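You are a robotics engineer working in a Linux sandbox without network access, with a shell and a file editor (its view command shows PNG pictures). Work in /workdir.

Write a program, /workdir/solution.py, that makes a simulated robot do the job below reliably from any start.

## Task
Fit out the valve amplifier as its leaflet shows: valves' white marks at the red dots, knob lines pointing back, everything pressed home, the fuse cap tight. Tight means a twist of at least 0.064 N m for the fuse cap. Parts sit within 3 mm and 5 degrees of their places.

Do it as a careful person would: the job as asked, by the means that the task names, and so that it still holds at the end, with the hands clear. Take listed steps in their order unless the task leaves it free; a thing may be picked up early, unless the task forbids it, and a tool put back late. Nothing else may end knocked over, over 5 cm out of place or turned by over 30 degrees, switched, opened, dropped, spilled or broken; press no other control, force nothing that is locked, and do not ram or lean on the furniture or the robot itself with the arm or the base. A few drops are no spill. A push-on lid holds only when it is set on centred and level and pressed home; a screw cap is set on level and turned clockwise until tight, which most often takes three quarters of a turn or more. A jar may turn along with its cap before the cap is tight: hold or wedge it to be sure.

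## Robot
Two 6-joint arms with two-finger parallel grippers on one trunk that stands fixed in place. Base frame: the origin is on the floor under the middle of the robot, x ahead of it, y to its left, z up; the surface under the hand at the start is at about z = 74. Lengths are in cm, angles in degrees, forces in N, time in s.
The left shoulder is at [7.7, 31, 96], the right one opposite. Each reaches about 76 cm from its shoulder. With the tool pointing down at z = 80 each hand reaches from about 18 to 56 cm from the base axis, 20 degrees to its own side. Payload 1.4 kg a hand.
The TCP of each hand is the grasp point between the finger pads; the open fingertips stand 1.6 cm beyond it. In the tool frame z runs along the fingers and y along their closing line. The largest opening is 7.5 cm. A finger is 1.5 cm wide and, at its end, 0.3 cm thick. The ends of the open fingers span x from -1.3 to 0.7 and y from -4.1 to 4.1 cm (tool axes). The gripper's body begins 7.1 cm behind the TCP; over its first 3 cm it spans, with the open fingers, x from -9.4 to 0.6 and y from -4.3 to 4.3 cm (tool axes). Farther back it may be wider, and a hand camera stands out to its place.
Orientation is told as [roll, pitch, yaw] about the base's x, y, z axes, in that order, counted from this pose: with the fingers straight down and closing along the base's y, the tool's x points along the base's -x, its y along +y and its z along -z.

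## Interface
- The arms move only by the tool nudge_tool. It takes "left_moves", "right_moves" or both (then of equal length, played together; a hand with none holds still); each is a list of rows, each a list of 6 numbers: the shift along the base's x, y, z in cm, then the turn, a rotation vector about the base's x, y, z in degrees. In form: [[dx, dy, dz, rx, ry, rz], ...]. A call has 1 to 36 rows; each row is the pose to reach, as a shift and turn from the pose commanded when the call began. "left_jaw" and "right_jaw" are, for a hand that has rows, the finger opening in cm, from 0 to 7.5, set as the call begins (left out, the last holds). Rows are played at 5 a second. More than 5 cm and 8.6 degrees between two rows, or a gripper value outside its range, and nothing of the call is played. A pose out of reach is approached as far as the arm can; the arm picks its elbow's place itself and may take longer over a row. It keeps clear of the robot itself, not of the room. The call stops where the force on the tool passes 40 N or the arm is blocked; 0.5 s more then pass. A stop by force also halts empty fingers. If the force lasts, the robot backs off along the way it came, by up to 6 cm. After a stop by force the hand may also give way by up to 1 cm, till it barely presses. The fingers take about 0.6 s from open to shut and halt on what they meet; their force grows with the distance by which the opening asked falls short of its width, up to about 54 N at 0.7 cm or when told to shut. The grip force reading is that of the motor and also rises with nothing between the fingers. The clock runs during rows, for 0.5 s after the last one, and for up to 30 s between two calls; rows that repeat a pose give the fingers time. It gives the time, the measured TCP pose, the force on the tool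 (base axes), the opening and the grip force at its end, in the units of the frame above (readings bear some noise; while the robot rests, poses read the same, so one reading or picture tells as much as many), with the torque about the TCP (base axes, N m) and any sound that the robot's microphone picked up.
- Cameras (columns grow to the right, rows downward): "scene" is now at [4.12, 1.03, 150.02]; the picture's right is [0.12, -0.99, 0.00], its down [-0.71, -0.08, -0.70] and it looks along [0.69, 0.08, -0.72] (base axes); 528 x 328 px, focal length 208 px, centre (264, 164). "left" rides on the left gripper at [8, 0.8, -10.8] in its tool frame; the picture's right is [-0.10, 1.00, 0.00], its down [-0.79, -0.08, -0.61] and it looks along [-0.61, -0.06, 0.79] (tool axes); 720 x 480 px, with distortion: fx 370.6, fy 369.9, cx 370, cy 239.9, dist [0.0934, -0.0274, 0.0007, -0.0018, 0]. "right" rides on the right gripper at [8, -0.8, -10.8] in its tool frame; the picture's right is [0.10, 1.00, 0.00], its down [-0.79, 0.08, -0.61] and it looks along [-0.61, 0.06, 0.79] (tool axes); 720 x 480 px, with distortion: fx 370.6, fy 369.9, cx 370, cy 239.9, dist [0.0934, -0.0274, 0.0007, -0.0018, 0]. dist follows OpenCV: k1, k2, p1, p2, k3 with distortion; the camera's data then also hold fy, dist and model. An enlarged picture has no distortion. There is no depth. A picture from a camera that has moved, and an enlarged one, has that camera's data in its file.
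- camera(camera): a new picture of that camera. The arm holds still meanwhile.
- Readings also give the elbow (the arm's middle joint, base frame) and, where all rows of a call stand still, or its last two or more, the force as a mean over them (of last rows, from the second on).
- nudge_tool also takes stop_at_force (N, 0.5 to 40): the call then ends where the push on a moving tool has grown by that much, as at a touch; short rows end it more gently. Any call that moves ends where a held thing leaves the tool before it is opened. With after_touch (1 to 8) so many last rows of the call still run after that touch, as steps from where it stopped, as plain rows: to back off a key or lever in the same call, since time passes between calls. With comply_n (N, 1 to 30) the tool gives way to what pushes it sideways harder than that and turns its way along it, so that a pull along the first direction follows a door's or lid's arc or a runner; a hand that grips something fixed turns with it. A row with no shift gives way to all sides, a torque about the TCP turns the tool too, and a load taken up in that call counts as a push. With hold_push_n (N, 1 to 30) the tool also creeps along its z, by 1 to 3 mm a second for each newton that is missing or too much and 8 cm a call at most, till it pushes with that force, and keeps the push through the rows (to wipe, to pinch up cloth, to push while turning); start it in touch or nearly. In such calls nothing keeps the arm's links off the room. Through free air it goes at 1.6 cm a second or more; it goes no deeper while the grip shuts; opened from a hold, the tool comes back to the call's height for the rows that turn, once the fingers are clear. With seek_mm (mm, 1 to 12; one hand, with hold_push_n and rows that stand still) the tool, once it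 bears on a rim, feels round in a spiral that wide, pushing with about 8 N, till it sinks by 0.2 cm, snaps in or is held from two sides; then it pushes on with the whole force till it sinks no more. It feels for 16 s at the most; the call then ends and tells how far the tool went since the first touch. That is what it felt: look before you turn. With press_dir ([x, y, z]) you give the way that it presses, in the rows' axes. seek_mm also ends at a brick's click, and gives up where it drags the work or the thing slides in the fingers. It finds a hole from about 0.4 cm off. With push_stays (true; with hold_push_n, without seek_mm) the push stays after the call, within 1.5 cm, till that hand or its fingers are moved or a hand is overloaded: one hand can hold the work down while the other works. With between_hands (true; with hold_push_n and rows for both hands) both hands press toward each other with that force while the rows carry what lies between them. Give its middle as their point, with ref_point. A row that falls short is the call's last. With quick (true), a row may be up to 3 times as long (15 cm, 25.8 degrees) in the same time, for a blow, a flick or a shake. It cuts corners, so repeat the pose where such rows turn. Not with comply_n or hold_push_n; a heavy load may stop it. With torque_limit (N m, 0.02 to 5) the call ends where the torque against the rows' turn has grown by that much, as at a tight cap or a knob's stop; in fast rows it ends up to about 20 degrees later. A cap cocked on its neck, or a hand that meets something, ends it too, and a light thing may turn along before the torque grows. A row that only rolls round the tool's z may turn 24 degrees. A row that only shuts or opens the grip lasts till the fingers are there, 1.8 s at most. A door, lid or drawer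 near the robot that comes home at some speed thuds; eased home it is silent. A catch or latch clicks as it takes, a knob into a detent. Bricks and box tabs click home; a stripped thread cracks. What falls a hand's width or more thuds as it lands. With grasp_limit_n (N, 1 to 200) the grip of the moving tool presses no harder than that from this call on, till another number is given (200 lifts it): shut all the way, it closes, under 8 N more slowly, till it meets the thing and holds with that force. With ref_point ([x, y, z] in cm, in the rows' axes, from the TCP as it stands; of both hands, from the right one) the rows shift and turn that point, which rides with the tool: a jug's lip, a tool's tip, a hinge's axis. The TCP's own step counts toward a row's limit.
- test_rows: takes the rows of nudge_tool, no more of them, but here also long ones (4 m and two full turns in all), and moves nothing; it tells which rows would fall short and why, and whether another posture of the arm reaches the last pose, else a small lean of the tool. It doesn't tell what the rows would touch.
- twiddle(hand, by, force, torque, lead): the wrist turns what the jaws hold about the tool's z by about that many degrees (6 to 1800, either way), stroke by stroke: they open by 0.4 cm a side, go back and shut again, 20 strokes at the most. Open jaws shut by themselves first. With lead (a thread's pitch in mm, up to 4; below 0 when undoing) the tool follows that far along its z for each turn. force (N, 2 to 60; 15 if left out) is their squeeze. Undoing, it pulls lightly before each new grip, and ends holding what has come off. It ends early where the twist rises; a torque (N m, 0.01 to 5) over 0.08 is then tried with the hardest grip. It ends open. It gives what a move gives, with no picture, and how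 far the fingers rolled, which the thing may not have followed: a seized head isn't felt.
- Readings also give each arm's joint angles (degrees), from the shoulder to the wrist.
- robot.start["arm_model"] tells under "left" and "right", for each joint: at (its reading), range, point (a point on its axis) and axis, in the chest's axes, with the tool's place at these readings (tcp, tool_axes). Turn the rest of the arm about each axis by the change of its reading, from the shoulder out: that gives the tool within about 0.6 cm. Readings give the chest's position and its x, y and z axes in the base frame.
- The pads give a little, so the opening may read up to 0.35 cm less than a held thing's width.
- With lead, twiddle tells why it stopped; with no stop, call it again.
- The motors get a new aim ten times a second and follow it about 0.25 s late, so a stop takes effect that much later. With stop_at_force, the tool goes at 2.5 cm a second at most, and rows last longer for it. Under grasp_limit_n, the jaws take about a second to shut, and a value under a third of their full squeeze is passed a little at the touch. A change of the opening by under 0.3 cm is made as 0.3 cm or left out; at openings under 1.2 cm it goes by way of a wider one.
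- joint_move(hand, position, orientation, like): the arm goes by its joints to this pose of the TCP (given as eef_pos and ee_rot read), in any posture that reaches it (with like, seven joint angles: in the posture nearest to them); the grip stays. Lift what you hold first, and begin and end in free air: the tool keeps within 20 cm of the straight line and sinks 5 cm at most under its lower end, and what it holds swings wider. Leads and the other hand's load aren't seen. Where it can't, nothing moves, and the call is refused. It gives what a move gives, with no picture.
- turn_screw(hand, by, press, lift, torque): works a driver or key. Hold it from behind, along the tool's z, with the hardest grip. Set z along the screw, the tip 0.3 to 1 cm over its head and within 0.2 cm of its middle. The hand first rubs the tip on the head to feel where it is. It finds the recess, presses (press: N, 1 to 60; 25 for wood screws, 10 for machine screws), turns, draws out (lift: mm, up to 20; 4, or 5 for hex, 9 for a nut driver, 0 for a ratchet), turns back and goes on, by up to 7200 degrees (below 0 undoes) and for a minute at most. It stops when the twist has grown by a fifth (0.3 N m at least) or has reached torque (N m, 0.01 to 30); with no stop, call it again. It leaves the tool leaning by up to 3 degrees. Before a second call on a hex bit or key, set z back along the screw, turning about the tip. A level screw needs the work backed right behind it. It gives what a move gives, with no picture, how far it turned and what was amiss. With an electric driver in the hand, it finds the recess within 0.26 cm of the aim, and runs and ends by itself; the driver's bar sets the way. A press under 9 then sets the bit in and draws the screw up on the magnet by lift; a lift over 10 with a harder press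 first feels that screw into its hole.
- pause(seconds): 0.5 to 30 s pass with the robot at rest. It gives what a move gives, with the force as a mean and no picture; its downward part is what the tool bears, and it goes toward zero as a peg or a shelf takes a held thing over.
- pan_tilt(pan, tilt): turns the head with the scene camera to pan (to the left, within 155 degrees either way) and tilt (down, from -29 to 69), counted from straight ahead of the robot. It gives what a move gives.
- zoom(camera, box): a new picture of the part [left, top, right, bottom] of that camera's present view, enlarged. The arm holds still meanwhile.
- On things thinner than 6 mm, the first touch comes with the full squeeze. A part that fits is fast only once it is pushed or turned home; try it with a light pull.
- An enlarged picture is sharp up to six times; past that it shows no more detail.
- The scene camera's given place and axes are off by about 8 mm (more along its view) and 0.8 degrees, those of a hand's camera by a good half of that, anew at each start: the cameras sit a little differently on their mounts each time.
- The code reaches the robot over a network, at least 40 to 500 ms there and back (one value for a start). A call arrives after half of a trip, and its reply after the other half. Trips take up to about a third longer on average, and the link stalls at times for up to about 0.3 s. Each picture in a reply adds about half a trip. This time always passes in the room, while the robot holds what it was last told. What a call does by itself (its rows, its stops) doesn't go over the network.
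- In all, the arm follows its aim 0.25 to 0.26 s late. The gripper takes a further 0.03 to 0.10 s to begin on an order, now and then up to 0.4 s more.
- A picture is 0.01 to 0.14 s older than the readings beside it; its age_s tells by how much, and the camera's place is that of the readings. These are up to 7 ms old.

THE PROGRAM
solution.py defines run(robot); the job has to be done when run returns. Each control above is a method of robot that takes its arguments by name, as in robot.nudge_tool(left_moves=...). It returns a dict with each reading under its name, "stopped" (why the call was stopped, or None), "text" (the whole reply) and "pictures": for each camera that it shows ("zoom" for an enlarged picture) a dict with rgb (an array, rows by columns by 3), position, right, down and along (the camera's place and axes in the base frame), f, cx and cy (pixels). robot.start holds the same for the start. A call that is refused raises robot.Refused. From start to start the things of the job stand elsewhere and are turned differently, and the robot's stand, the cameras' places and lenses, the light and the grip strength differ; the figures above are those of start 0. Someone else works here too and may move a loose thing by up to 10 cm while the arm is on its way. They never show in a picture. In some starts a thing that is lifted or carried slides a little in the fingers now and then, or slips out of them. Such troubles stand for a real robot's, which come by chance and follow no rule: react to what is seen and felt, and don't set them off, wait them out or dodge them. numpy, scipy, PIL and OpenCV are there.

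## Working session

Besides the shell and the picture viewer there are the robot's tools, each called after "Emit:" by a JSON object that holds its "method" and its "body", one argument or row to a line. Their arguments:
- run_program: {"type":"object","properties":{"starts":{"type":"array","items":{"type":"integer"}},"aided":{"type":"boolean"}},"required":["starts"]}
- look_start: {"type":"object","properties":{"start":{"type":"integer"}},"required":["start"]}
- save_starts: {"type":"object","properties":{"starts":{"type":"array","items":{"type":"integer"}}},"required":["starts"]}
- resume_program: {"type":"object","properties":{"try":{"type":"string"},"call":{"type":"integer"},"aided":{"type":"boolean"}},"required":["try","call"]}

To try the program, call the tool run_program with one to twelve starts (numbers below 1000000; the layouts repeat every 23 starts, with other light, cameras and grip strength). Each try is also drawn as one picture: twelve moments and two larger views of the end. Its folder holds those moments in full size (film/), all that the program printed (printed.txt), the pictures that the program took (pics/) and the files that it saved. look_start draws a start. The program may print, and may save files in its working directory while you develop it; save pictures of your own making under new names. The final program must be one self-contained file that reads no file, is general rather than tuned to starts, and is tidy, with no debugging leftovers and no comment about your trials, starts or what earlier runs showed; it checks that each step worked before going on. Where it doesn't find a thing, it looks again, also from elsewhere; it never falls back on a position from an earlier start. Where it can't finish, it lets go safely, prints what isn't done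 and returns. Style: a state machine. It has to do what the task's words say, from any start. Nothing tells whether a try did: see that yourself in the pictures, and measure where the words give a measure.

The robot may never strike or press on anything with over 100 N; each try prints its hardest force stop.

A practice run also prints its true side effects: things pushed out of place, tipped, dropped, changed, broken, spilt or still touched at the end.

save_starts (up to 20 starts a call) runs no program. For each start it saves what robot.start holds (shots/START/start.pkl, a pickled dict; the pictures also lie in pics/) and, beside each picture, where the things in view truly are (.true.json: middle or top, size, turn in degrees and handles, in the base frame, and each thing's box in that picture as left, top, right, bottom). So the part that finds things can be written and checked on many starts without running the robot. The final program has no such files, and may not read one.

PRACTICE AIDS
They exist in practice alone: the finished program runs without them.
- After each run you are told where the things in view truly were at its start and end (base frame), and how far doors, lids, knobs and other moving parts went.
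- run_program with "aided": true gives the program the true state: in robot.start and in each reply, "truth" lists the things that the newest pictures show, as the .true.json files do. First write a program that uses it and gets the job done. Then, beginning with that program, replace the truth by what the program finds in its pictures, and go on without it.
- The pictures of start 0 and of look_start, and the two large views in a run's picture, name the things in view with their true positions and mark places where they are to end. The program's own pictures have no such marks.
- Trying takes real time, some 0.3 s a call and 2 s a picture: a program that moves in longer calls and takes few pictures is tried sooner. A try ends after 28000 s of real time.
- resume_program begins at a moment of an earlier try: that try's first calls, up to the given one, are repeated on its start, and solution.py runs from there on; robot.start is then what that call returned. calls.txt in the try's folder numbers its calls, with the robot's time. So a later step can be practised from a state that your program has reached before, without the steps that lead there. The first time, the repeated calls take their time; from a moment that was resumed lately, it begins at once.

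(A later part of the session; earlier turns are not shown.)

```bash
cd /workdir && cat src/vision.py src/model.py
```

```text
# ------------------------------------------------------------------ solids

class Lathe:
    """A solid of revolution about z, given by (radius, height) corners from the bottom up."""

    def __init__(self, profile):
        self.r, self.z = np.array(profile, float).T
        self.radius, self.bottom, self.top = self.r.max(), self.z[0], self.z[-1]
        self.low, self.high = vec(-self.radius, -self.radius, self.bottom), vec(self.radius, self.radius, self.top)

    def radius_at(self, z):
        return np.interp(z, self.z + np.arange(len(self.z)) * 1e-6, self.r)

    def distance(self, points):
        out = np.hypot(points[..., 0], points[..., 1]) - self.radius_at(points[..., 2])
        beyond = np.maximum(self.bottom - points[..., 2], points[..., 2] - self.top)
        return np.where((out > 0) & (beyond > 0), np.hypot(out, beyond), np.maximum(out, beyond))


class Box:
    def __init__(self, low, high):
        self.low, self.high = vec(*low), vec(*high)
        self.middle, self.half = (self.high + self.low) / 2, (self.high - self.low) / 2

    def distance(self, points):
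        d = np.abs(points - self.middle) - self.half
        return np.linalg.norm(np.maximum(d, 0), axis=-1) + np.minimum(d.max(axis=-1), 0)


class Gripper:
    """The hand in its tool frame, at a given opening."""
    Z = vec(-6.0, -5.2, -4.6, -3.6, -2.8, -1.6, -0.5, 1.6)
    BACK = vec(-9.7, -9.6, -7.5, -5.6, -4.7, -3.5, -2.6, -0.8)
    THICK = vec(2.6, 2.6, 2.6, 1.9, 1.5, 1.05, 0.7, 0.3)
    FRONT = 0.55

    def __init__(self, opening):
        self.gap = opening / 2
        wide = max(5.5, self.gap + 2.6)
        self.rack = Box((-9.7, -wide, -8.5), (0.7, wide, -5.8))

    def distance(self, points):
        x, y, z = points[..., 0], np.abs(points[..., 1]) - self.gap, points[..., 2]
        finger = np.maximum.reduce([x - self.FRONT, 0.75 * (np.interp(z, self.Z, self.BACK) - x), -y,
                                    y - np.interp(z, self.Z, self.THICK), z - self.Z[-1], self.Z[0] - z])
        return np.minimum(finger, self.rack.distance(points))

    def skin(self):
        """Points on the hand's surface: the fingers first, then rack, motor and camera."""
        fingers = []
        for z in np.linspace(self.Z[-1], self.Z[0], 12):
            back, thick = np.interp(z, self.Z, self.BACK), np.interp(z, self.Z, self.THICK)
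            for x in np.linspace(back, self.FRONT, 2 + int((self.FRONT - back) / 1.5)):
                fingers += [(x, side * (self.gap + t), z) for side in (-1, 1) for t in (0, thick)]
        wide = self.rack.half[1]
        body = [(x, y, z) for x in np.linspace(-9.7, 0.7, 7) for y in np.linspace(-wide, wide, 7)
                for z in (-5.8, -8.5)]
        body += [(-4.4 + 3.2 * math.cos(a), 3.2 * math.sin(a), z) for z in (-11, -13, -15, -17, -19, -21)
                 for a in np.arange(0, 6.28, 0.785)]
        body += [(x, 0, -11.5) for x in (0.5, 2, 3.5, 5, 6.5)]
        body += [(8.5 + 1.7 * math.cos(a), y, -11.8 + 1.7 * math.sin(a)) for y in (-2, 0, 2)
                 for a in np.arange(0, 6.28, 1.57)]
        return np.array(fingers), np.array(body)


def hidden(points, eye, solids):
    """Which points are screened from the eye by solids, each as (shape, pose, margin)."""
    toward = eye - points
    length = np.linalg.norm(toward, axis=-1, keepdims=True)
    steps = np.r_[np.arange(0.1, 4, 0.13), np.arange(4, 30, 0.25)]
    steps = steps[steps < length.min(initial=30.0)]
    path = points[:, None] + (toward / length)[:, None] * steps[:, None]
    screened = np.zeros(len(points), bool)
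    for shape, place, margin in solids:
        screened |= (shape.distance(apply(inverse(place), path)) < margin).any(axis=1)
    return screened


# ---------------------------------------------------------------- pictures

class View:
    """A picture with its lens; points are given in the camera's own frame."""

    def __init__(self, picture):
        self.rgb = np.asarray(picture["rgb"], np.float32)
        self.size = vec(self.rgb.shape[1], self.rgb.shape[0])
        self.focal = vec(picture["f"], picture.get("fy") or picture["f"])
        self.centre = vec(picture["cx"], picture["cy"]) - 0.5
        self.dist = np.array(picture.get("dist") if picture.get("dist") is not None else [0] * 5, float)
        u, _, vt = np.linalg.svd(np.array([picture["right"], picture["down"], picture["along"]], float).T)
        self.pose = pose(picture["position"], u @ vt)

    def project(self, points):
        depth = np.maximum(points[..., 2], 0.5)
        x, y = points[..., 0] / depth, points[..., 1] / depth
        if self.dist.any():
            k1, k2, p1, p2, k3 = self.dist
            r = np.minimum(x * x + y * y, 2.0)
            gain = 1 + r * (k1 + r * (k2 + r * k3))
            x, y = (x * gain + 2 * p1 * x * y + p2 * (r + 2 * x * x),
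                    y * gain + 2 * p2 * x * y + p1 * (r + 2 * y * y))
        return np.stack([x, y], axis=-1) * self.focal + self.centre

    def rays(self, pixels):
        flat = ((np.asarray(pixels, float) - self.centre) / self.focal).reshape(-1, 1, 2)
        flat = cv2.undistortPoints(flat, np.eye(3), self.dist).reshape(-1, 2)
        return unit(np.c_[flat, np.ones(len(flat))])

    def contains(self, pixels, border=3):
        return ((pixels > border) & (pixels < self.size - 1 - border)).all(axis=-1)

    def sample(self, pixels, image=None):
        """Colours (or values of another image of this size) at the pixels."""
        image = self.rgb if image is None else image
        flat = np.asarray(pixels, np.float32).reshape(-1, 2)
        padded = np.resize(flat, (-(-len(flat) // 1024), 1024, 2))
        values = cv2.remap(image, padded, None, cv2.INTER_LINEAR, borderMode=cv2.BORDER_REPLICATE)
        return values.reshape((-1,) + image.shape[2:])[:len(flat)].reshape(pixels.shape[:-1] + image.shape[2:])


# ------------------------------------------------- fitting models to pictures

class Marks:
    """Points of a model: on edges (with their tangents) or the middles of small dark spots."""

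    def __init__(self, points=(), tangents=(), spot=0.0):
        self.points = np.array(points, float).reshape(-1, 3)
        self.tangents = np.broadcast_to(np.array(tangents, float).reshape(-1, 3), self.points.shape)
        self.spot = np.broadcast_to(np.array(spot, float), len(self.points))

    def __add__(self, other):
        return Marks(np.r_[self.points, other.points], np.r_[self.tangents, other.tangents],
                     np.r_[self.spot, other.spot])

    def __getitem__(self, keep):
        return Marks(self.points[keep], self.tangents[keep], self.spot[keep])

    def __len__(self):
        return len(self.points)

    def moved(self, T):
        return Marks(apply(T, self.points), self.tangents @ T[:3, :3].T, self.spot)


def line_marks(start, end, spacing):
    start, end = vec(*start), vec(*end)
    count = max(1, int(np.linalg.norm(end - start) / spacing))
    return Marks(start + (end - start) * (np.arange(count)[:, None] + 0.5) / count, unit(end - start))


def ring_marks(radius, height, spacing):
    angle = np.linspace(0, 2 * np.pi, max(12, int(2 * np.pi * radius / spacing)), endpoint=False)
    c, s = np.cos(angle), np.sin(angle)
    return Marks(np.c_[radius * c, radius * s, 0 * c + height], np.c_[-s, c, 0 * c])


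def flank_marks(lower, upper, eye, spacing):
    """The two outline edges of the cone between two (radius, height) corners."""
    (r1, z1), (r2, z2) = lower, upper
    cosine = (r1 + (r2 - r1) / (z2 - z1) * (eye[2] - z1)) / max(math.hypot(eye[0], eye[1]), 1e-6)
    marks = Marks()
    if abs(cosine) < 0.97:
        for side in (-1, 1):
            a = math.atan2(eye[1], eye[0]) + side * math.acos(cosine)
            c, s = math.cos(a), math.sin(a)
            marks += line_marks((r1 * c, r1 * s, z1), (r2 * c, r2 * s, z2), spacing)
    return marks


def dome_marks(radius, base, top, eye):
    """The outline of a dome, half an ellipsoid, that rises from the height base to top."""
    size, centre = vec(radius, radius, top - base), vec(0, 0, base)
    toward = (eye - centre) / size
    far = toward @ toward
    side = unit(np.cross(UP, toward))
    up, angle = unit(np.cross(toward, side)), np.linspace(0.1, np.pi - 0.1, 24)[:, None]
    points = toward / far + math.sqrt(max(1 - 1 / far, 0)) * (np.cos(angle) * side + np.sin(angle) * up)
    return Marks(centre + size * points, unit(size * (np.cos(angle) * up - np.sin(angle) * side)))


def normals_of(view, T, marks):
    """Pixels of the marks, their normals in the picture and the pixels to a cm there."""
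    inside = apply(T, marks.points)
    pixels = view.project(inside)
    along = unit(view.project(apply(T, marks.points + 0.01 * marks.tangents)) - pixels + 1e-9)
    return pixels, along[:, ::-1] * (1, -1), view.focal[0] / inside[:, 2]


def find_edges(view, T, marks, reach):
    """For each mark the nearest strong edge across it: pixel, normal and weight."""
    pixels, normals, scale = normals_of(view, T, marks)
    span = max(1.5, reach * float(np.median(scale)))
    step = max(0.5, span / 12)
    half = int(span / step) + 6
    across = np.arange(-half, half + 1) * step
    aside = np.linspace(-1, 1, 5) * float(np.clip(0.04 * np.median(scale), 1.2, 4))
    grid = (pixels[:, None, None] + normals[:, None, None] * across[:, None, None]
            + (normals[:, ::-1] * (1, -1))[:, None, None] * aside[:, None])
    profile = view.sample(grid).mean(axis=2)
    blur = max(0.9 / step, 1.0)
    slope = np.linalg.norm(ndimage.gaussian_filter1d(profile, blur, axis=1, order=1), axis=-1) * blur
    level = ndimage.gaussian_filter1d(profile.mean(axis=-1), 2 * blur, axis=1)
    strength = slope / (0.012 * level + 0.7)
    peak = (slope >= np.roll(slope, 1, 1)) & (slope > np.roll(slope, -1, 1)) & (np.abs(across) <= span)
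    merit = peak * strength / (strength + 4) * np.exp(-(across / span) ** 2)
    row, best = np.arange(len(pixels)), np.clip(merit.argmax(axis=1), 1, len(across) - 2)
    a, b, c = (slope[row, best + k] for k in (-1, 0, 1))
    offset = across[best] + step * np.clip(0.5 * (a - c) / np.minimum(a - 2 * b + c, -1e-6), -1, 1)
    weight = np.clip((strength[row, best] - 1.0) / 2.5, 0, 1) * peak[row, best]
    return pixels + normals * offset[:, None], normals, weight


def find_spots(view, T, marks, reach):
    """For each mark the middle of the nearest dark spot in its level plane: pixel and weight."""
    found, weight = np.zeros((len(marks), 2)), np.zeros(len(marks))
    for size in np.unique(marks.spot):
        which = marks.spot == size
        step = size / 3
        half = int((reach + 2.5 * size) / step)
        axis = np.arange(-half, half + 1) * step
        grid = np.stack(np.meshgrid(axis, axis, [0.0], indexing="ij"), axis=-1)[:, :, 0]
        shade = view.sample(view.project(apply(T, marks.points[which, None, None] + grid)))[..., 1]
        wide = ndimage.gaussian_filter(shade, (0, 4.5, 4.5), mode="nearest")
        dark = 1 - ndimage.gaussian_filter(shade, (0, 2, 2), mode="nearest") / (wide + 1)
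        far = np.linalg.norm(grid, axis=-1)
        peak = (dark == ndimage.maximum_filter(dark, (1, 3, 3))) & (far <= reach + step)
        merit = peak * np.clip(dark, 0, 0.1) * np.exp(-(far / (reach + step)) ** 2)
        row = np.arange(which.sum())
        i, j = np.clip(np.unravel_index(merit.reshape(len(row), -1).argmax(axis=1), far.shape), 1, 2 * half - 1)
        middle = dark[row, i, j]
        point, roundness = marks.points[which] + grid[i, j], []
        for k, (a, c) in enumerate(((dark[row, i - 1, j], dark[row, i + 1, j]),
                                    (dark[row, i, j - 1], dark[row, i, j + 1]))):
            curve = np.minimum(a - 2 * middle + c, -1e-6)
            point[:, k] += step * np.clip(0.5 * (a - c) / curve, -1, 1)
            roundness.append(-curve)
        found[which] = view.project(apply(T, point))
        weight[which] = (np.clip((middle - 0.015) / 0.03, 0, 1) * peak[row, i, j]
                         * (np.minimum(*roundness) > 0.15 * np.maximum(*roundness)))
    return found, weight


class Fit:
    """A model's pose in the camera's frame, the share of its marks that were met, and its covariance."""

    def __init__(self, T, support, count, covariance):
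        self.T, self.support, self.count, self.covariance = T, support, count, covariance


def nudged(T, step):
    return T @ pose(step[:3], rot(step[3:]))


def own_step(T, start):
    """The step, in the model's own axes, that leads from start to T."""
    d = inverse(start) @ T
    return np.r_[d[:3, 3], rotvec(d[:3, :3])]


def pixel_slopes(view, T, points):
    base = view.project(apply(T, points))
    return base, np.stack([(view.project(apply(nudged(T, e * 0.01), points)) - base) / 0.01 for e in np.eye(6)], -1)


def visible_marks(view, T, marks):
    inside = apply(T, marks.points)
    return marks[view.contains(view.project(inside)) & (inside[:, 2] > 2)]


def refine(views, marks_for, T, prior, spread, reaches):
    """Move the model onto the pictures' edges and spots, searching ever less far."""
    stiffness = np.linalg.inv(spread) if np.ndim(spread) == 2 else np.diag(1.0 / np.square(spread))
    support, total, normal = 0.0, 0, stiffness
    for reach in reaches:
        marks, pairs, total = marks_for(T), [], 0
        for view in views:
            seen = visible_marks(view, T, marks)
            edges, spots = seen[seen.spot == 0], seen[seen.spot > 0]
            total += len(edges) + 4 * len(spots)
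            if len(edges):
                pairs.append((view, edges.points) + find_edges(view, T, edges, reach) + (1.0,))
            if len(spots):
                found, weight = find_spots(view, T, spots, reach)
                pairs += [(view, spots.points, found, np.tile(n, (len(spots), 1)), weight, 2.0) for n in np.eye(2)]
        if total < 8:
            return Fit(T, 0.0, total, np.linalg.inv(stiffness))
        for _ in range(3):
            normal, pull, support = stiffness.copy(), -stiffness @ own_step(T, prior), 0.0
            for view, points, found, normals, weight, worth in pairs:
                pixels, slopes = pixel_slopes(view, T, points)
                miss = ((found - pixels) * normals).sum(axis=1)
                J = np.einsum("nk,nkp->np", normals, slopes)
                noise = np.maximum(0.35 * reach * view.focal[0] / apply(T, points)[:, 2], 0.6)
                agree = weight / (1 + (miss / noise) ** 2) ** 2
                w = worth * agree / noise ** 2 / 2
                normal += J.T @ (J * w[:, None])
                pull += J.T @ (w * miss)
                support += worth * (np.minimum(2 * weight, 1) * (np.abs(miss) < 1.5 * noise)).sum()
            T = nudged(T, np.linalg.solve(normal, pull))
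    return Fit(T, support / total, total, np.linalg.inv(normal))


def evidence_maps(view, blur):
    """Blurred maps of edge direction (three tensor parts) and of small dark spots."""
    smooth = cv2.GaussianBlur(view.rgb, (0, 0), max(0.8, blur / 4))
    gain = max(0.9, blur / 4) / (0.012 * smooth.mean(axis=2) + 0.7) / 8
    gx, gy = (cv2.Sobel(smooth, cv2.CV_32F, *order) * gain[..., None] for order in ((1, 0), (0, 1)))
    tensor = np.stack([(gx * gx).sum(2), (gx * gy).sum(2), (gy * gy).sum(2)], axis=-1)
    tensor /= (tensor[..., 0] + tensor[..., 2] + 9)[..., None]
    green = cv2.GaussianBlur(view.rgb[..., 1], (0, 0), 0.7)
    size = 2 * int(2.5 * blur) + 3
    ground = cv2.morphologyEx(green, cv2.MORPH_CLOSE, np.ones((size, size), np.uint8))
    dark = np.clip(4 * (1 - green / (ground + 1)) - 0.4, 0, 1) * (ground > 0.7 * np.percentile(green, 80))
    dark = cv2.dilate(dark.astype(np.float32), np.ones((int(blur) | 1,) * 2, np.uint8))
    return cv2.GaussianBlur(np.dstack([tensor, dark]).astype(np.float32), (0, 0), 0.7 * blur)


def search(view, marks, T, shifts, variants, grain, keep):
    """The best few poses among the variants of T, each shifted by each of the shifts (model axes)."""
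    marks = visible_marks(view, T, marks)
    if len(marks) < 6:
        return [T]
    marks = marks[(marks.spot > 0) | (np.arange(len(marks)) % (1 + len(marks) // 220) == 0)]
    maps = evidence_maps(view, max(1.0, grain * view.focal[0] / np.median(apply(T, marks.points)[:, 2])))
    scores = []
    for variant in variants:
        base, slopes = pixel_slopes(view, variant, marks.points)
        nx, ny = normals_of(view, variant, marks)[1].T
        pixels = base + np.einsum("nkp,sp->snk", slopes[..., :3], shifts)
        m = view.sample(pixels, maps)
        edge = m[..., 0] * (nx * nx - 0.5 * ny * ny) + 3 * m[..., 1] * nx * ny + m[..., 2] * (ny * ny - 0.5 * nx * nx)
        scores.append((np.where(marks.spot > 0, 3 * m[..., 3], edge) * view.contains(pixels)).sum(axis=1))
    scores = np.array(scores)
    best, score, chosen = scores.argmax(axis=0), scores.max(axis=0), []
    for _ in range(keep):
        k = int(score.argmax())
        chosen.append(variants[best[k]] @ pose(shifts[k]))
        score[np.linalg.norm(shifts - shifts[k], axis=1) < 3 * grain] = -np.inf
    return chosen


def disc(radius, step, first=(1, 0, 0), second=(0, 1, 0)):
    """A grid of shifts over a disc in the plane of two directions."""
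    axis = np.arange(-int(radius / step), int(radius / step) + 1) * step
    a, b = (g.ravel() for g in np.meshgrid(axis, axis))
    return (np.outer(a, first) + np.outer(b, second))[np.hypot(a, b) <= radius]
# ------------------------------------------------- the amplifier and its parts
# The amplifier's frame lies on the table under its middle, x toward its back.

TABLE = 74.0
SOCKET_TOP = 6.9
PLATE = SOCKET_TOP - 1.7
SOCKET_Y = {"driver": 8.8, "output L": 2.7, "output R": -3.1, "rectifier": -8.9}
HOLES = np.array([(-0.6, 0.595), (-0.6, -0.595), (0.55, 0.555), (0.55, -0.555), (-1.39, 0.0)])
FRONT_ROW = -5.84
DIALS = {"small knob": (6.2, 1.448), "large knob": (0.0, 1.9)}
HOLDER_Y = -8.5
SOCKET = Lathe([(1.8, PLATE), (1.8, SOCKET_TOP)])
SHAFT = Lathe([(0.62, PLATE), (0.62, PLATE + 0.25), (0.3, PLATE + 0.25), (0.3, PLATE + 1.49)])
HOLDER = Lathe([(0.937, PLATE), (0.937, PLATE + 1.3), (0.625, PLATE + 1.3), (0.625, PLATE + 2.13)])
TRANSFORMERS = [Box((4.0, 5.5, PLATE), (8.4, 10.9, 10.2)), Box((4.0, -1.1, PLATE), (8.4, 4.3, 10.2)),
                Box((4.0, -11.1, PLATE), (8.4, -3.4, 11.4))]
CHASSIS = [(box, np.eye(4)) for box in (Box((-8.5, -12, 0), (8.5, 12, PLATE)), Box((-8.7, 12, 0), (8.7, 13.2, PLATE + 0.2)),
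                                        Box((-8.7, -13.2, 0), (8.7, -12, PLATE + 0.2)))]
FITTINGS = ([(SOCKET, pose((0, y, 0))) for y in SOCKET_Y.values()]
            + [(SHAFT, pose((FRONT_ROW, y, 0))) for y, _ in DIALS.values()]
            + [(HOLDER, pose((FRONT_ROW, HOLDER_Y, 0)))] + [(box, np.eye(4)) for box in TRANSFORMERS])


def amplifier_marks(eye, screens=()):
    """Holes, dots, dial ticks and edges of the amplifier that can be seen from the eye."""
    marks = Marks([(x, y + dy, SOCKET_TOP) for y in SOCKET_Y.values() for x, dy in HOLES], (1, 0, 0), 0.21)
    for y, radius in DIALS.values():
        angles = np.radians(27.0 * np.arange(-5, 6))
        marks += Marks([(FRONT_ROW + radius * math.cos(a), y + radius * math.sin(a), PLATE) for a in angles],
                       (1, 0, 0), 0.1)
    marks += line_marks((-8.31, -11.5, PLATE - 0.13), (-8.31, 11.5, PLATE - 0.13), 0.7)
    for y in (-11.9, 11.92):
        marks += line_marks((-8, y, PLATE - 0.04), (3.5, y, PLATE - 0.04), 0.7)
    for box in TRANSFORMERS:
        low, high = box.middle[1] - box.half[1] + 0.5, box.middle[1] + box.half[1] - 0.5
        marks += line_marks((4.03, low, PLATE), (4.03, high, PLATE), 0.9)
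    for y in SOCKET_Y.values():
        marks += ring_marks(1.77, SOCKET_TOP - 0.03, 0.8).moved(pose((0, y, 0)))
    at = vec(FRONT_ROW, HOLDER_Y, 0)
    corners = list(zip(HOLDER.r, HOLDER.z))
    holder = flank_marks(*corners[:2], eye - at, 0.2) + flank_marks(*corners[2:], eye - at, 0.2)
    for corner in (corners[0], corners[1], corners[3], (0.34, HOLDER.top - 0.02)):
        holder += ring_marks(*corner, 0.25)
    marks += holder.moved(pose(at))
    solids = [(shape, place, -0.06) for shape, place in FITTINGS] + list(screens)
    return marks[~hidden(marks.points, eye, solids)]


def finger_marks(opening):
    """The outline of the two fingers as their own camera sees it, in the tool frame."""
    outer = [(0.45, 0.27, 1.55), (0.45, 0.74, -1.08), (0.5, 1.24, -2.4), (0.55, 1.77, -3.8)]
    inner = [(0.35, 0.0, 1.6), (-0.75, 0.0, 1.6), (-2.6, 0.06, -0.4), (-4.08, 0.12, -2.4)]
    marks = Marks()
    for side in (-1, 1):
        for corners in (outer, inner):
            corners = [(x, side * (opening / 2 + y), z) for x, y, z in corners]
            for start, end in zip(corners, corners[1:]):
                marks += line_marks(start, end, 0.2)
        marks += Marks([(0.42, side * (opening / 2 + y), 1.6) for y in (0.1, 0.135, 0.17)], (0, 1, 0))
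    return marks
```

```bash
cd /workdir && cat src/kin.py exp/aid.py exp/dbg.py exp/f1.py exp/g1.py exp/g2.py tools/lib.py tools/fit.py tools/blob.py tools/plans.py
```

```text
import math
import numpy as np
import cv2
from scipy import ndimage, optimize
from scipy.spatial.transform import Rotation

# ---------------------------------------------------------------- geometry

UP = np.array([0.0, 0.0, 1.0])
TOOL_DOWN = np.diag([-1.0, 1.0, -1.0])


def vec(*values):
    return np.array(values, float)


def unit(v):
    return v / np.linalg.norm(v, axis=-1, keepdims=True)


def wrap(degrees):
    return (degrees + 180.0) % 360.0 - 180.0


def rot(rotvec):
    """Rotation matrix of a rotation vector in degrees."""
    return cv2.Rodrigues(np.radians(np.asarray(rotvec, float)))[0]


def rotvec(matrix):
    return Rotation.from_matrix(matrix).as_rotvec(degrees=True)


def rot_z(degrees):
    c, s = math.cos(math.radians(degrees)), math.sin(math.radians(degrees))
    return np.array([[c, -s, 0], [s, c, 0], [0, 0, 1.0]])


def rot_y(degrees):
    c, s = math.cos(math.radians(degrees)), math.sin(math.radians(degrees))
    return np.array([[c, 0, s], [0, 1.0, 0], [-s, 0, c]])


def rot_x(degrees):
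    c, s = math.cos(math.radians(degrees)), math.sin(math.radians(degrees))
    return np.array([[1.0, 0, 0], [0, c, -s], [0, s, c]])


def pose(position=(0, 0, 0), rotation=None):
    T = np.eye(4)
    T[:3, 3] = position
    if rotation is not None:
        T[:3, :3] = rotation
    return T


def inverse(T):
    return pose(-T[:3, :3].T @ T[:3, 3], T[:3, :3].T)


def apply(T, points):
    return np.asarray(points, float) @ T[:3, :3].T + T[:3, 3]


def shifted(T, shift):
    return pose(T[:3, 3] + shift, T[:3, :3])


def difference(goal, start):
    """Shift and turn (base axes) that lead from one pose to another."""
    return np.r_[goal[:3, 3] - start[:3, 3], rotvec(goal[:3, :3] @ start[:3, :3].T)]


def stepped(T, step):
    return pose(T[:3, 3] + step[:3], rot(step[3:]) @ T[:3, :3])


def hand_rotation(heading, lean):
    """Jaws level, the camera behind the fingers looking toward heading, fingers leaning that way."""
    return rot_z(heading) @ rot_y(-lean) @ TOOL_DOWN


# -------------------------------------------------------------- kinematics

class Kinematics:
    """Closed-form model of one arm, with its lengths taken from the robot's arm model."""

    def __init__(self, model, chest):
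        keep = [0, 1, 3, 4, 5, 6]
        point = np.array(model["point"], float)[keep] + chest
        axis = np.array(model["axis"], float)[keep]
        at = np.array(model["at"], float)[keep]
        self.limits = np.array(model["range"], float)[keep]
        self.foot = vec(point[0, 0], point[0, 1], point[1, 2])
        self.side = float(np.sign(axis[0, 2]))
        self.offset = np.linalg.norm(point[1, :2] - point[0, :2])
        self.upper = np.linalg.norm(point[2] - point[1])
        fore = point[3] - point[2]
        self.fore = np.linalg.norm(fore)
        self.crank = at[1] + at[2] - math.degrees(math.atan2(np.hypot(*fore[:2]), fore[2]))
        self.wrist = np.linalg.norm(np.cross(point[4] - point[3], axis[4]))
        centre = point[4] - axis[4] * np.dot(point[4] - point[3], axis[4])
        self.reach = np.array(model["tool_axes"], float) @ (np.array(model["tcp"]) + chest - centre)
        self.reach[1] = 0.0

    def frames(self, q):
        """Points and axes of the six joints, and the tool's pose."""
        plane = rot_z(self.side * q[0])
        across, up = plane[:, 1], UP
        shoulder = self.foot + self.offset * plane[:, 0]
        elbow = shoulder + self.upper * (plane @ rot_y(q[1]))[:, 2]
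        wrist = elbow + self.fore * (plane @ rot_y(q[1] + q[2] - self.crank))[:, 2]
        link = plane @ rot_y(q[1] + q[2] + q[3])
        centre = wrist + self.wrist * link[:, 2]
        R = link @ rot_x(self.side * (q[4] - 90.0)) @ rot_z(q[5] * self.side)
        points = np.array([self.foot, shoulder, elbow, wrist, centre, centre])
        axes = np.array([self.side * up, across, across, across, self.side * link[:, 0], self.side * R[:, 2]])
        return points, axes, pose(centre + R @ self.reach, R)

    def solve(self, T):
        """Joint angles (elbow up) for a tool pose, or None where it is out of reach."""
        R = T[:3, :3]
        centre = T[:3, 3] - R @ self.reach - self.foot
        heading = math.degrees(math.atan2(centre[1], centre[0]))
        local = rot_z(-heading) @ R
        swing = -math.degrees(math.asin(np.clip(local[1, 2], -1, 1)))
        pitch = math.degrees(math.atan2(local[0, 2], local[2, 2])) % 360.0
        last = (rot_y(pitch) @ rot_x(swing)).T @ local
        roll = math.degrees(math.atan2(last[1, 0], last[0, 0]))
        out = math.hypot(centre[0], centre[1]) - self.offset - self.wrist * math.sin(math.radians(pitch))
        high = centre[2] - self.wrist * math.cos(math.radians(pitch))
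        span = math.hypot(out, high)
        cosine = (span ** 2 - self.upper ** 2 - self.fore ** 2) / (2 * self.upper * self.fore)
        if abs(cosine) > 1:
            return None
        bend = math.acos(cosine)
        lift = math.degrees(math.atan2(out, high) - math.atan2(self.fore * math.sin(bend),
                                                               self.upper + self.fore * cosine))
        elbow = math.degrees(bend) + self.crank
        return vec(self.side * heading, lift, elbow, pitch - lift - elbow, 90 + self.side * swing,
                   self.side * roll)

    def jacobian(self, q):
        """Shift (cm) and turn (degrees) of the tool for a degree at each joint."""
        points, axes, T = self.frames(q)
        return np.vstack([np.radians(np.cross(axes, T[:3, 3] - points)).T, axes.T])
TRUE_NAME={'rectifier':'red rectifier valve','output R':'black output valve','output L':'black output valve','driver':'small driver valve','shield':'valve shield','fuse':'glass fuse','fuse cap':'fuse cap','small knob':'small knob','large knob':'large knob'}
CENTRE={'rectifier':3.65,'output R':3.95,'output L':3.95,'driver':3.0,'shield':4.8,'fuse':1.6,'fuse cap':1.1,'small knob':.94,'large knob':.94}
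def true_pose(part,t): return pose(vec(*t['centre'])-UP*CENTRE[part.name],rot_z(t['yaw']+90))
def room_from_truth(room,things,amp=None):
    by=lambda n:[t for t in things if t['name']==n]
    flat=lambda t:pose((t['centre'][0],t['centre'][1],74),rot_z(t['yaw']+90))
    room.amplifier.place=(flat(by('valve amplifier')[0]) if by('valve amplifier') else amp)@pose((-.2,.1,0))
    for b in room.blocks:
        if by(b.name): b.place=flat(by(b.name)[0])
    for p in room.parts:
        c=by(TRUE_NAME[p.name])
        if p.name=='fuse' and not c: c=[dict(t,centre=list(t['centre'][:2])+[76.0]) for t in by('fuse block')]
        if p.name.startswith('output'):
            c=sorted(c,key=lambda t:apply(inverse(room.amplifier.place),t['centre'])[0])[p.name=='output L':]
        if c: p.place=true_pose(p,c[0]); p.place[2,3]=74+p.stands
def amp_of(n):
    n%=23
    return pose((36.8,39.6,74),rot_z(45)) if n in (10,13,18) else pose((39.6,-36.8,74),rot_z(-45)) if n in (11,14,21) else pose((54,2,74))
import pickle, time, traceback, copy, base64
np.set_printoptions(precision=2,suppress=True,linewidth=220)
LOGF=open('log.txt','w'); KEEPF=open('keep.pkl','wb'); JOB=[None]; LAST={}
def log(*a): print(*a,file=LOGF,flush=True)
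def keep(**k): pickle.dump(k,KEEPF); KEEPF.flush()
def ncall(): return JOB[0].link.robot._n-1
def truth_of(part):
    j=JOB[0]; c=[t for t in j.link.reading.get('truth') or [] if part is not None and t['name']==TRUE_NAME.get(part.name,part.name)]
    at=(j.arm.tool@j.arm.held)[:3,3] if j.arm is not None and j.arm.held is not None and part is j.part else part.place[:3,3] if part is not None and part.place is not None else 0
    return min(c,key=lambda t:np.linalg.norm(vec(*t['centre'])-at)) if c else None
def tstr(t): return '' if t is None else 'T%s/%g/%g'%(tuple(t['centre']),t['yaw']+90,t['tilt'])
def snapshot(j):
    robot=j.link.robot; reading=j.link.reading; j.link.robot=j.link.reading=None; rgb=[a.lens.rgb for a in j.arms]
    for a in j.arms: a.lens.rgb=None
    b=freeze(j)
    j.link.robot,j.link.reading=robot,reading
    for a,r in zip(j.arms,rgb): a.lens.rgb=r
    return b
class _P(pickle.Pickler):
    def persistent_id(s,o): return o.__name__ if isinstance(o,type) and globals().get(o.__name__) is o and o.__module__ not in ('builtins','collections') and not o.__module__.startswith(('numpy','scipy')) else None
class _U(pickle.Unpickler):
    def persistent_load(s,n): return globals()[n]
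def freeze(o):
    import io; f=io.BytesIO(); _P(f,4).dump(o); return f.getvalue()
def thaw(b):
    import io; return _U(io.BytesIO(b)).load()
_call=Link.call
def call(s,name,**k):
    r=_call(s,name,**k); j=JOB[0]; a=j.arm if j else None
    extra=[l for l in r['text'].split('\n') if l.startswith('heard')]
    if a is not None and (j.verbose or extra or r['stopped']):
        rows=k.get(a.side+'_moves'); cmd=stepped(a.command,np.array(rows[-1])) if rows else a.command; qc=a.kinematics.solve(cmd)
        where='off=%s'%j.offset()[[0,1,2,3,4,5]] if a.held is not None else 'p=%s'%a.tool[:3,3]
        log(f"   #{ncall()} {name[:5]}{len(rows or [])} t={r['time']:.0f} {where} tr={None if qc is None else qc-a.joints} Fz={a.force[2]:.0f} Mz={r[a.side+'_torque'][2]} o={a.opening}/{r[a.side+'_finger_force']}",tstr(truth_of(j.part)),r['stopped'] or '',*extra)
    return r
Link.call=call
_vinit=View.__init__
def vinit(s,p): _vinit(s,p); s.n=ncall() if JOB[0] else -1
View.__init__=vinit
def _wrap(f,kind):
    def g(arm,views,thing,room,*a,**k):
        j=JOB[0]; before=arm.tool; held=arm.held; place=thing.place; t=time.process_time(); snap=snapshot(j)
        fit=f(arm,views,thing,room,*a,**k)
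        keep(kind=kind,name=thing.name,ns=[v.n for v in views],side=arm.side,job=snap,reading={k:v for k,v in j.link.reading.items() if k not in('pictures',)},T=fit.T,support=fit.support,count=fit.count)
        more=''
        if kind=='held': more='dheld=%s'%own_step(arm.held,held)
        elif thing is not room.amplifier: more='at=%s %.0f d=%s %s'%(thing.place[:3,3],rotvec(thing.place[:3,:3])[2],difference(thing.place,place)[[0,1,2,5]],tstr(truth_of(thing)))
        if fit.count>8 or thing is not room.amplifier: log(f'  #{views[-1].n} {kind} {thing.name} {fit.support:.2f}/{fit.count} dtool={difference(arm.tool,before)}',more,'off=%s'%j.offset() if arm.held is not None else '','%.1fs'%(time.process_time()-t))
        return fit
    return g
sight=_wrap(sight,'sight'); sight_held=_wrap(sight_held,'held')
_hul=Job.height_under_load
def hul(j,f):
    snap=snapshot(j); h=_hul(j,f); keep(kind='load',name='amplifier',n=ncall(),job=snap,h=h); log(f'  #{ncall()} height {h:.2f} read {j.offset()[2]:.2f} at {f} N',tstr(truth_of(j.part))); return h
Job.height_under_load=hul
def drive(j,state,until=None):
    JOB[0]=j
    try:
        while state is not None:
            p=j.plan
            log(f"[{ncall()}] {state.__name__} {j.part and j.part.name} t={j.link.reading['time']:.0f} cpu={time.process_time():.0f}",(p.arm.side,p.lean,p.pick_heading,p.seat_heading,round(float(p.cost),1)) if state.__name__=='reach' else '')
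            keep(kind='state',name=state.__name__,part=j.part and j.part.name,n=ncall(),job=snapshot(j))
            if until and until(j,state): return state
            state=state()
    except Exception: log(traceback.format_exc()); print(traceback.format_exc()[-600:])
def resumed(robot,blob):
    j=thaw(base64.b64decode(blob)); j.link.robot,j.link.reading=robot,robot.start; JOB[0]=j; return j
Job.verbose=True
def run(robot):
    j=Job(robot); JOB[0]=j
    for a in j.arms: log(calibrate_mount(a,a.lens),a.mount[:3,3])
    pan=robot.start['head pan, tilt'][0]
    room_from_truth(j.room,robot.start['truth'],amp_of(10 if pan>22 else 11 if pan<-22 else 0))
    drive(j,j.choose,lambda j,s:s.__name__=='insert' and j.part.name=='fuse cap')
def run(robot):
    j=resumed(robot,BLOB); a=j.arm; goal=j.seat_pose(.2); pt=a.held[:3,3]
    def cmd(f):
        q=a.belief.joints_for(goal); return q+np.degrees(-f*np.degrees(a.belief.slopes(q,pt)[2])/100/a.STIFFNESS)
    for name,fs,pace in (('steps',(14,18,22,26,30),.25),('fast',(14,18,22,26,30),.6),('one',(30,),.5)):
        log(name)
        try:
            a.bear(goal,10,pt)
            for f in fs:
                a.glide([cmd(f)],pace=pace); log('     ',f,difference(a.command,a.read),a.force)
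            a.glide([cmd(0)],pace=.6)
        except (Trouble,robot.Refused) as e: log(e)
        a.relax()
def run(robot):
    j=Job(robot); JOB[0]=j; j.verbose=False; a=j.arms[1]; j.arm=a; pt=(0,0,1.6)
    a.grip(0)
    for (x,y),head,lean in (((38,-8),37,45),((38,-8),-3,45),((38,-8),37,25),((38,-8),-3,25),((40,-42),-20,10),((62,-44),-13,45),((62,-44),-13,30)):
        R=hand_rotation(head,lean); goal=pose(vec(x,y,74)-R@pt,R)
        a.glide([a.belief.joints_for(shifted(a.tool,UP*(92-a.tool[2,3]))),a.belief.joints_for(shifted(goal,UP*16))]); a.line(shifted(goal,UP*2),step=1.5); a.line(shifted(goal,-UP*.8),step=.4); a.relax(); goal=a.tool
        log('==',(x,y),head,lean,a.joints)
        def cmd(f):
            q=a.belief.joints_for(goal); return q+np.degrees(-f*np.degrees(a.belief.slopes(q,pt)[2])/100/a.STIFFNESS)
        last=''
        try:
            for f in [6,10,13]+list(np.arange(15,37,2)):
                a.glide([cmd(f)],pace=.3,rest=1); d=difference(a.command,a.read)
                last='%g tr=%s lag=%s %.1f %.1f F=%s M=%s'%(f,a.trail,d,np.linalg.norm(d[:3]),np.linalg.norm(d[3:]),a.force,j.link.reading['right_torque'])
        except (Trouble,robot.Refused) as e: pass
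        log(last); a.relax(); a.line(shifted(a.tool,UP*4))
import sys,json,glob,pickle,os,time
os.chdir('/workdir')
for f in ('kin','vision','model','parts','arm','plan','see','job'): exec(compile(open('src/%s.py'%f).read(),'src/%s.py'%f,'exec'))
exec(open('exp/aid.py').read())
np.set_printoptions(precision=2,suppress=True,linewidth=200)
class FakeRobot:
    def __init__(s,n): s.start=pickle.load(open('shots/%d/start.pkl'%n,'rb'))
def all_truth(n):
    out={}
    for m in (n,n+23):
        for f in glob.glob('shots/%d/pics/*.true.json'%m):
            d=json.load(open(f))
            for t in (d if isinstance(d,list) else d.get('things',d)): out[(t['name'],tuple(t['centre']))]=t
    return list(out.values())
def load(f):
    f=f.replace('.png','')
    d=json.load(open(f+'.json')); d['rgb']=cv2.imread(f+'.png')[...,::-1].copy()
    return d
def show(name,im): cv2.imwrite('/workdir/view/'+name+'.png',np.ascontiguousarray(im[...,::-1]) if im.ndim==3 else im)
s_=open('tools/shape.py').read(); exec(s_[s_.index('def draw'):])
def kept(run):
    f=open(run+'/keep.pkl','rb'); out=[]
    while True:
        try: out.append(pickle.load(f))
        except EOFError: break
    return out[0] if len(out)==1 and isinstance(out[0],list) else out
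class _U(pickle.Unpickler):
    def persistent_load(s,n): return globals()[n]
def job_of(k):
    import io; j=_U(io.BytesIO(k['job'])).load(); j.link.reading=k.get('reading'); return j
def views_of(run,k):
    f=pic_files(run); return [View(load(f[n])) for n in k['ns']]
def view_of(run,k):
    return View(load(pic_files(run)[k['n']]))
def pic_files(run):
    calls=[int(l.split()[0]) for l in open(run+'/calls.txt') if l.split()[3] in ('camera','zoom')]
    return dict(zip(calls,[f for f in sorted(glob.glob(run+'/pics/*.png'),key=lambda f:int(f.split('/')[-1].split('_')[0])) if '/000_' not in f]))
def run_truth(run):
    out={}
    for k in kept(run):
        for t in k.get('truth') or []: out[(t['name'],tuple(t['centre']))]=t
    return list(out.values())
exec(open('/workdir/tools/lib.py').read())
# usage: fit.py run n... : draws the kept fits whose last picture is call n
run=glob.glob('runs/'+sys.argv[1]+'*')[0]; ims=[]; want=[int(a) for a in sys.argv[2:] if a.isdigit()]; names=[a for a in sys.argv[2:] if not a.isdigit()]
for k in kept(run):
    if 'ns' in k and (k['ns'][-1] in want or not want) and (not names or any(n in k['name'] for n in names)) and k['count']>0:
        j=job_of(k); arm=j.arms[k['side']=='right']; thing=[t for t in [j.room.amplifier]+j.room.parts+j.room.blocks if t.name==k['name']][0]
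        v=views_of(run,k)[-1]; m=marks_past(thing,k['T'],arm,j.room)(k['T'])
        im=draw(v,k['T'],visible_marks(v,k['T'],m),crop=45,size=(440,360)); cv2.putText(im,'%d %s %.2f'%(k['ns'][-1],k['name'],k['support']),(3,12),0,.45,(255,255,0),1); ims.append(im)
show('a',tile(ims[:16],min(len(ims),3 if len(ims)<10 else 4)))
exec(open('/workdir/tools/lib.py').read()); import base64
run=glob.glob('runs/'+sys.argv[1]+'*')[0]
k=[k for k in kept(run) if k['kind']=='state' and k['n']==int(sys.argv[2])][int(sys.argv[3]) if len(sys.argv)>3 else 0]
print(run,k['name'],k['part'],len(k['job'])); open('exp/blob.py','w').write('BLOB=%r\nSTATE=%r\n'%(base64.b64encode(k['job']).decode(),k['name']))
exec(open('/workdir/tools/lib.py').read())
for n in map(int,sys.argv[1:]):
    link=Link(FakeRobot(n)); arms=[Arm(link,s) for s in ('left','right')]
    room=Room(); room_from_truth(room,all_truth(n),amp_of(n)); out=[]; t=time.time()
    for p in room.parts:
        if p.place is None: out.append(p.name[:3]+'?'); p.place=room.seat(p); continue
        pl=plan_transfer(room,arms,p)
        out.append(p.name[:3]+(':NONE' if pl is None else ':%s%d/%d/%d=%.1f'%(pl.arm.side[0].upper(),pl.lean,pl.pick_heading,pl.seat_heading,pl.cost)))
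        p.place=room.seat(p)
    print(n,' '.join(out),'%.0fs'%(time.time()-t),flush=True)
```

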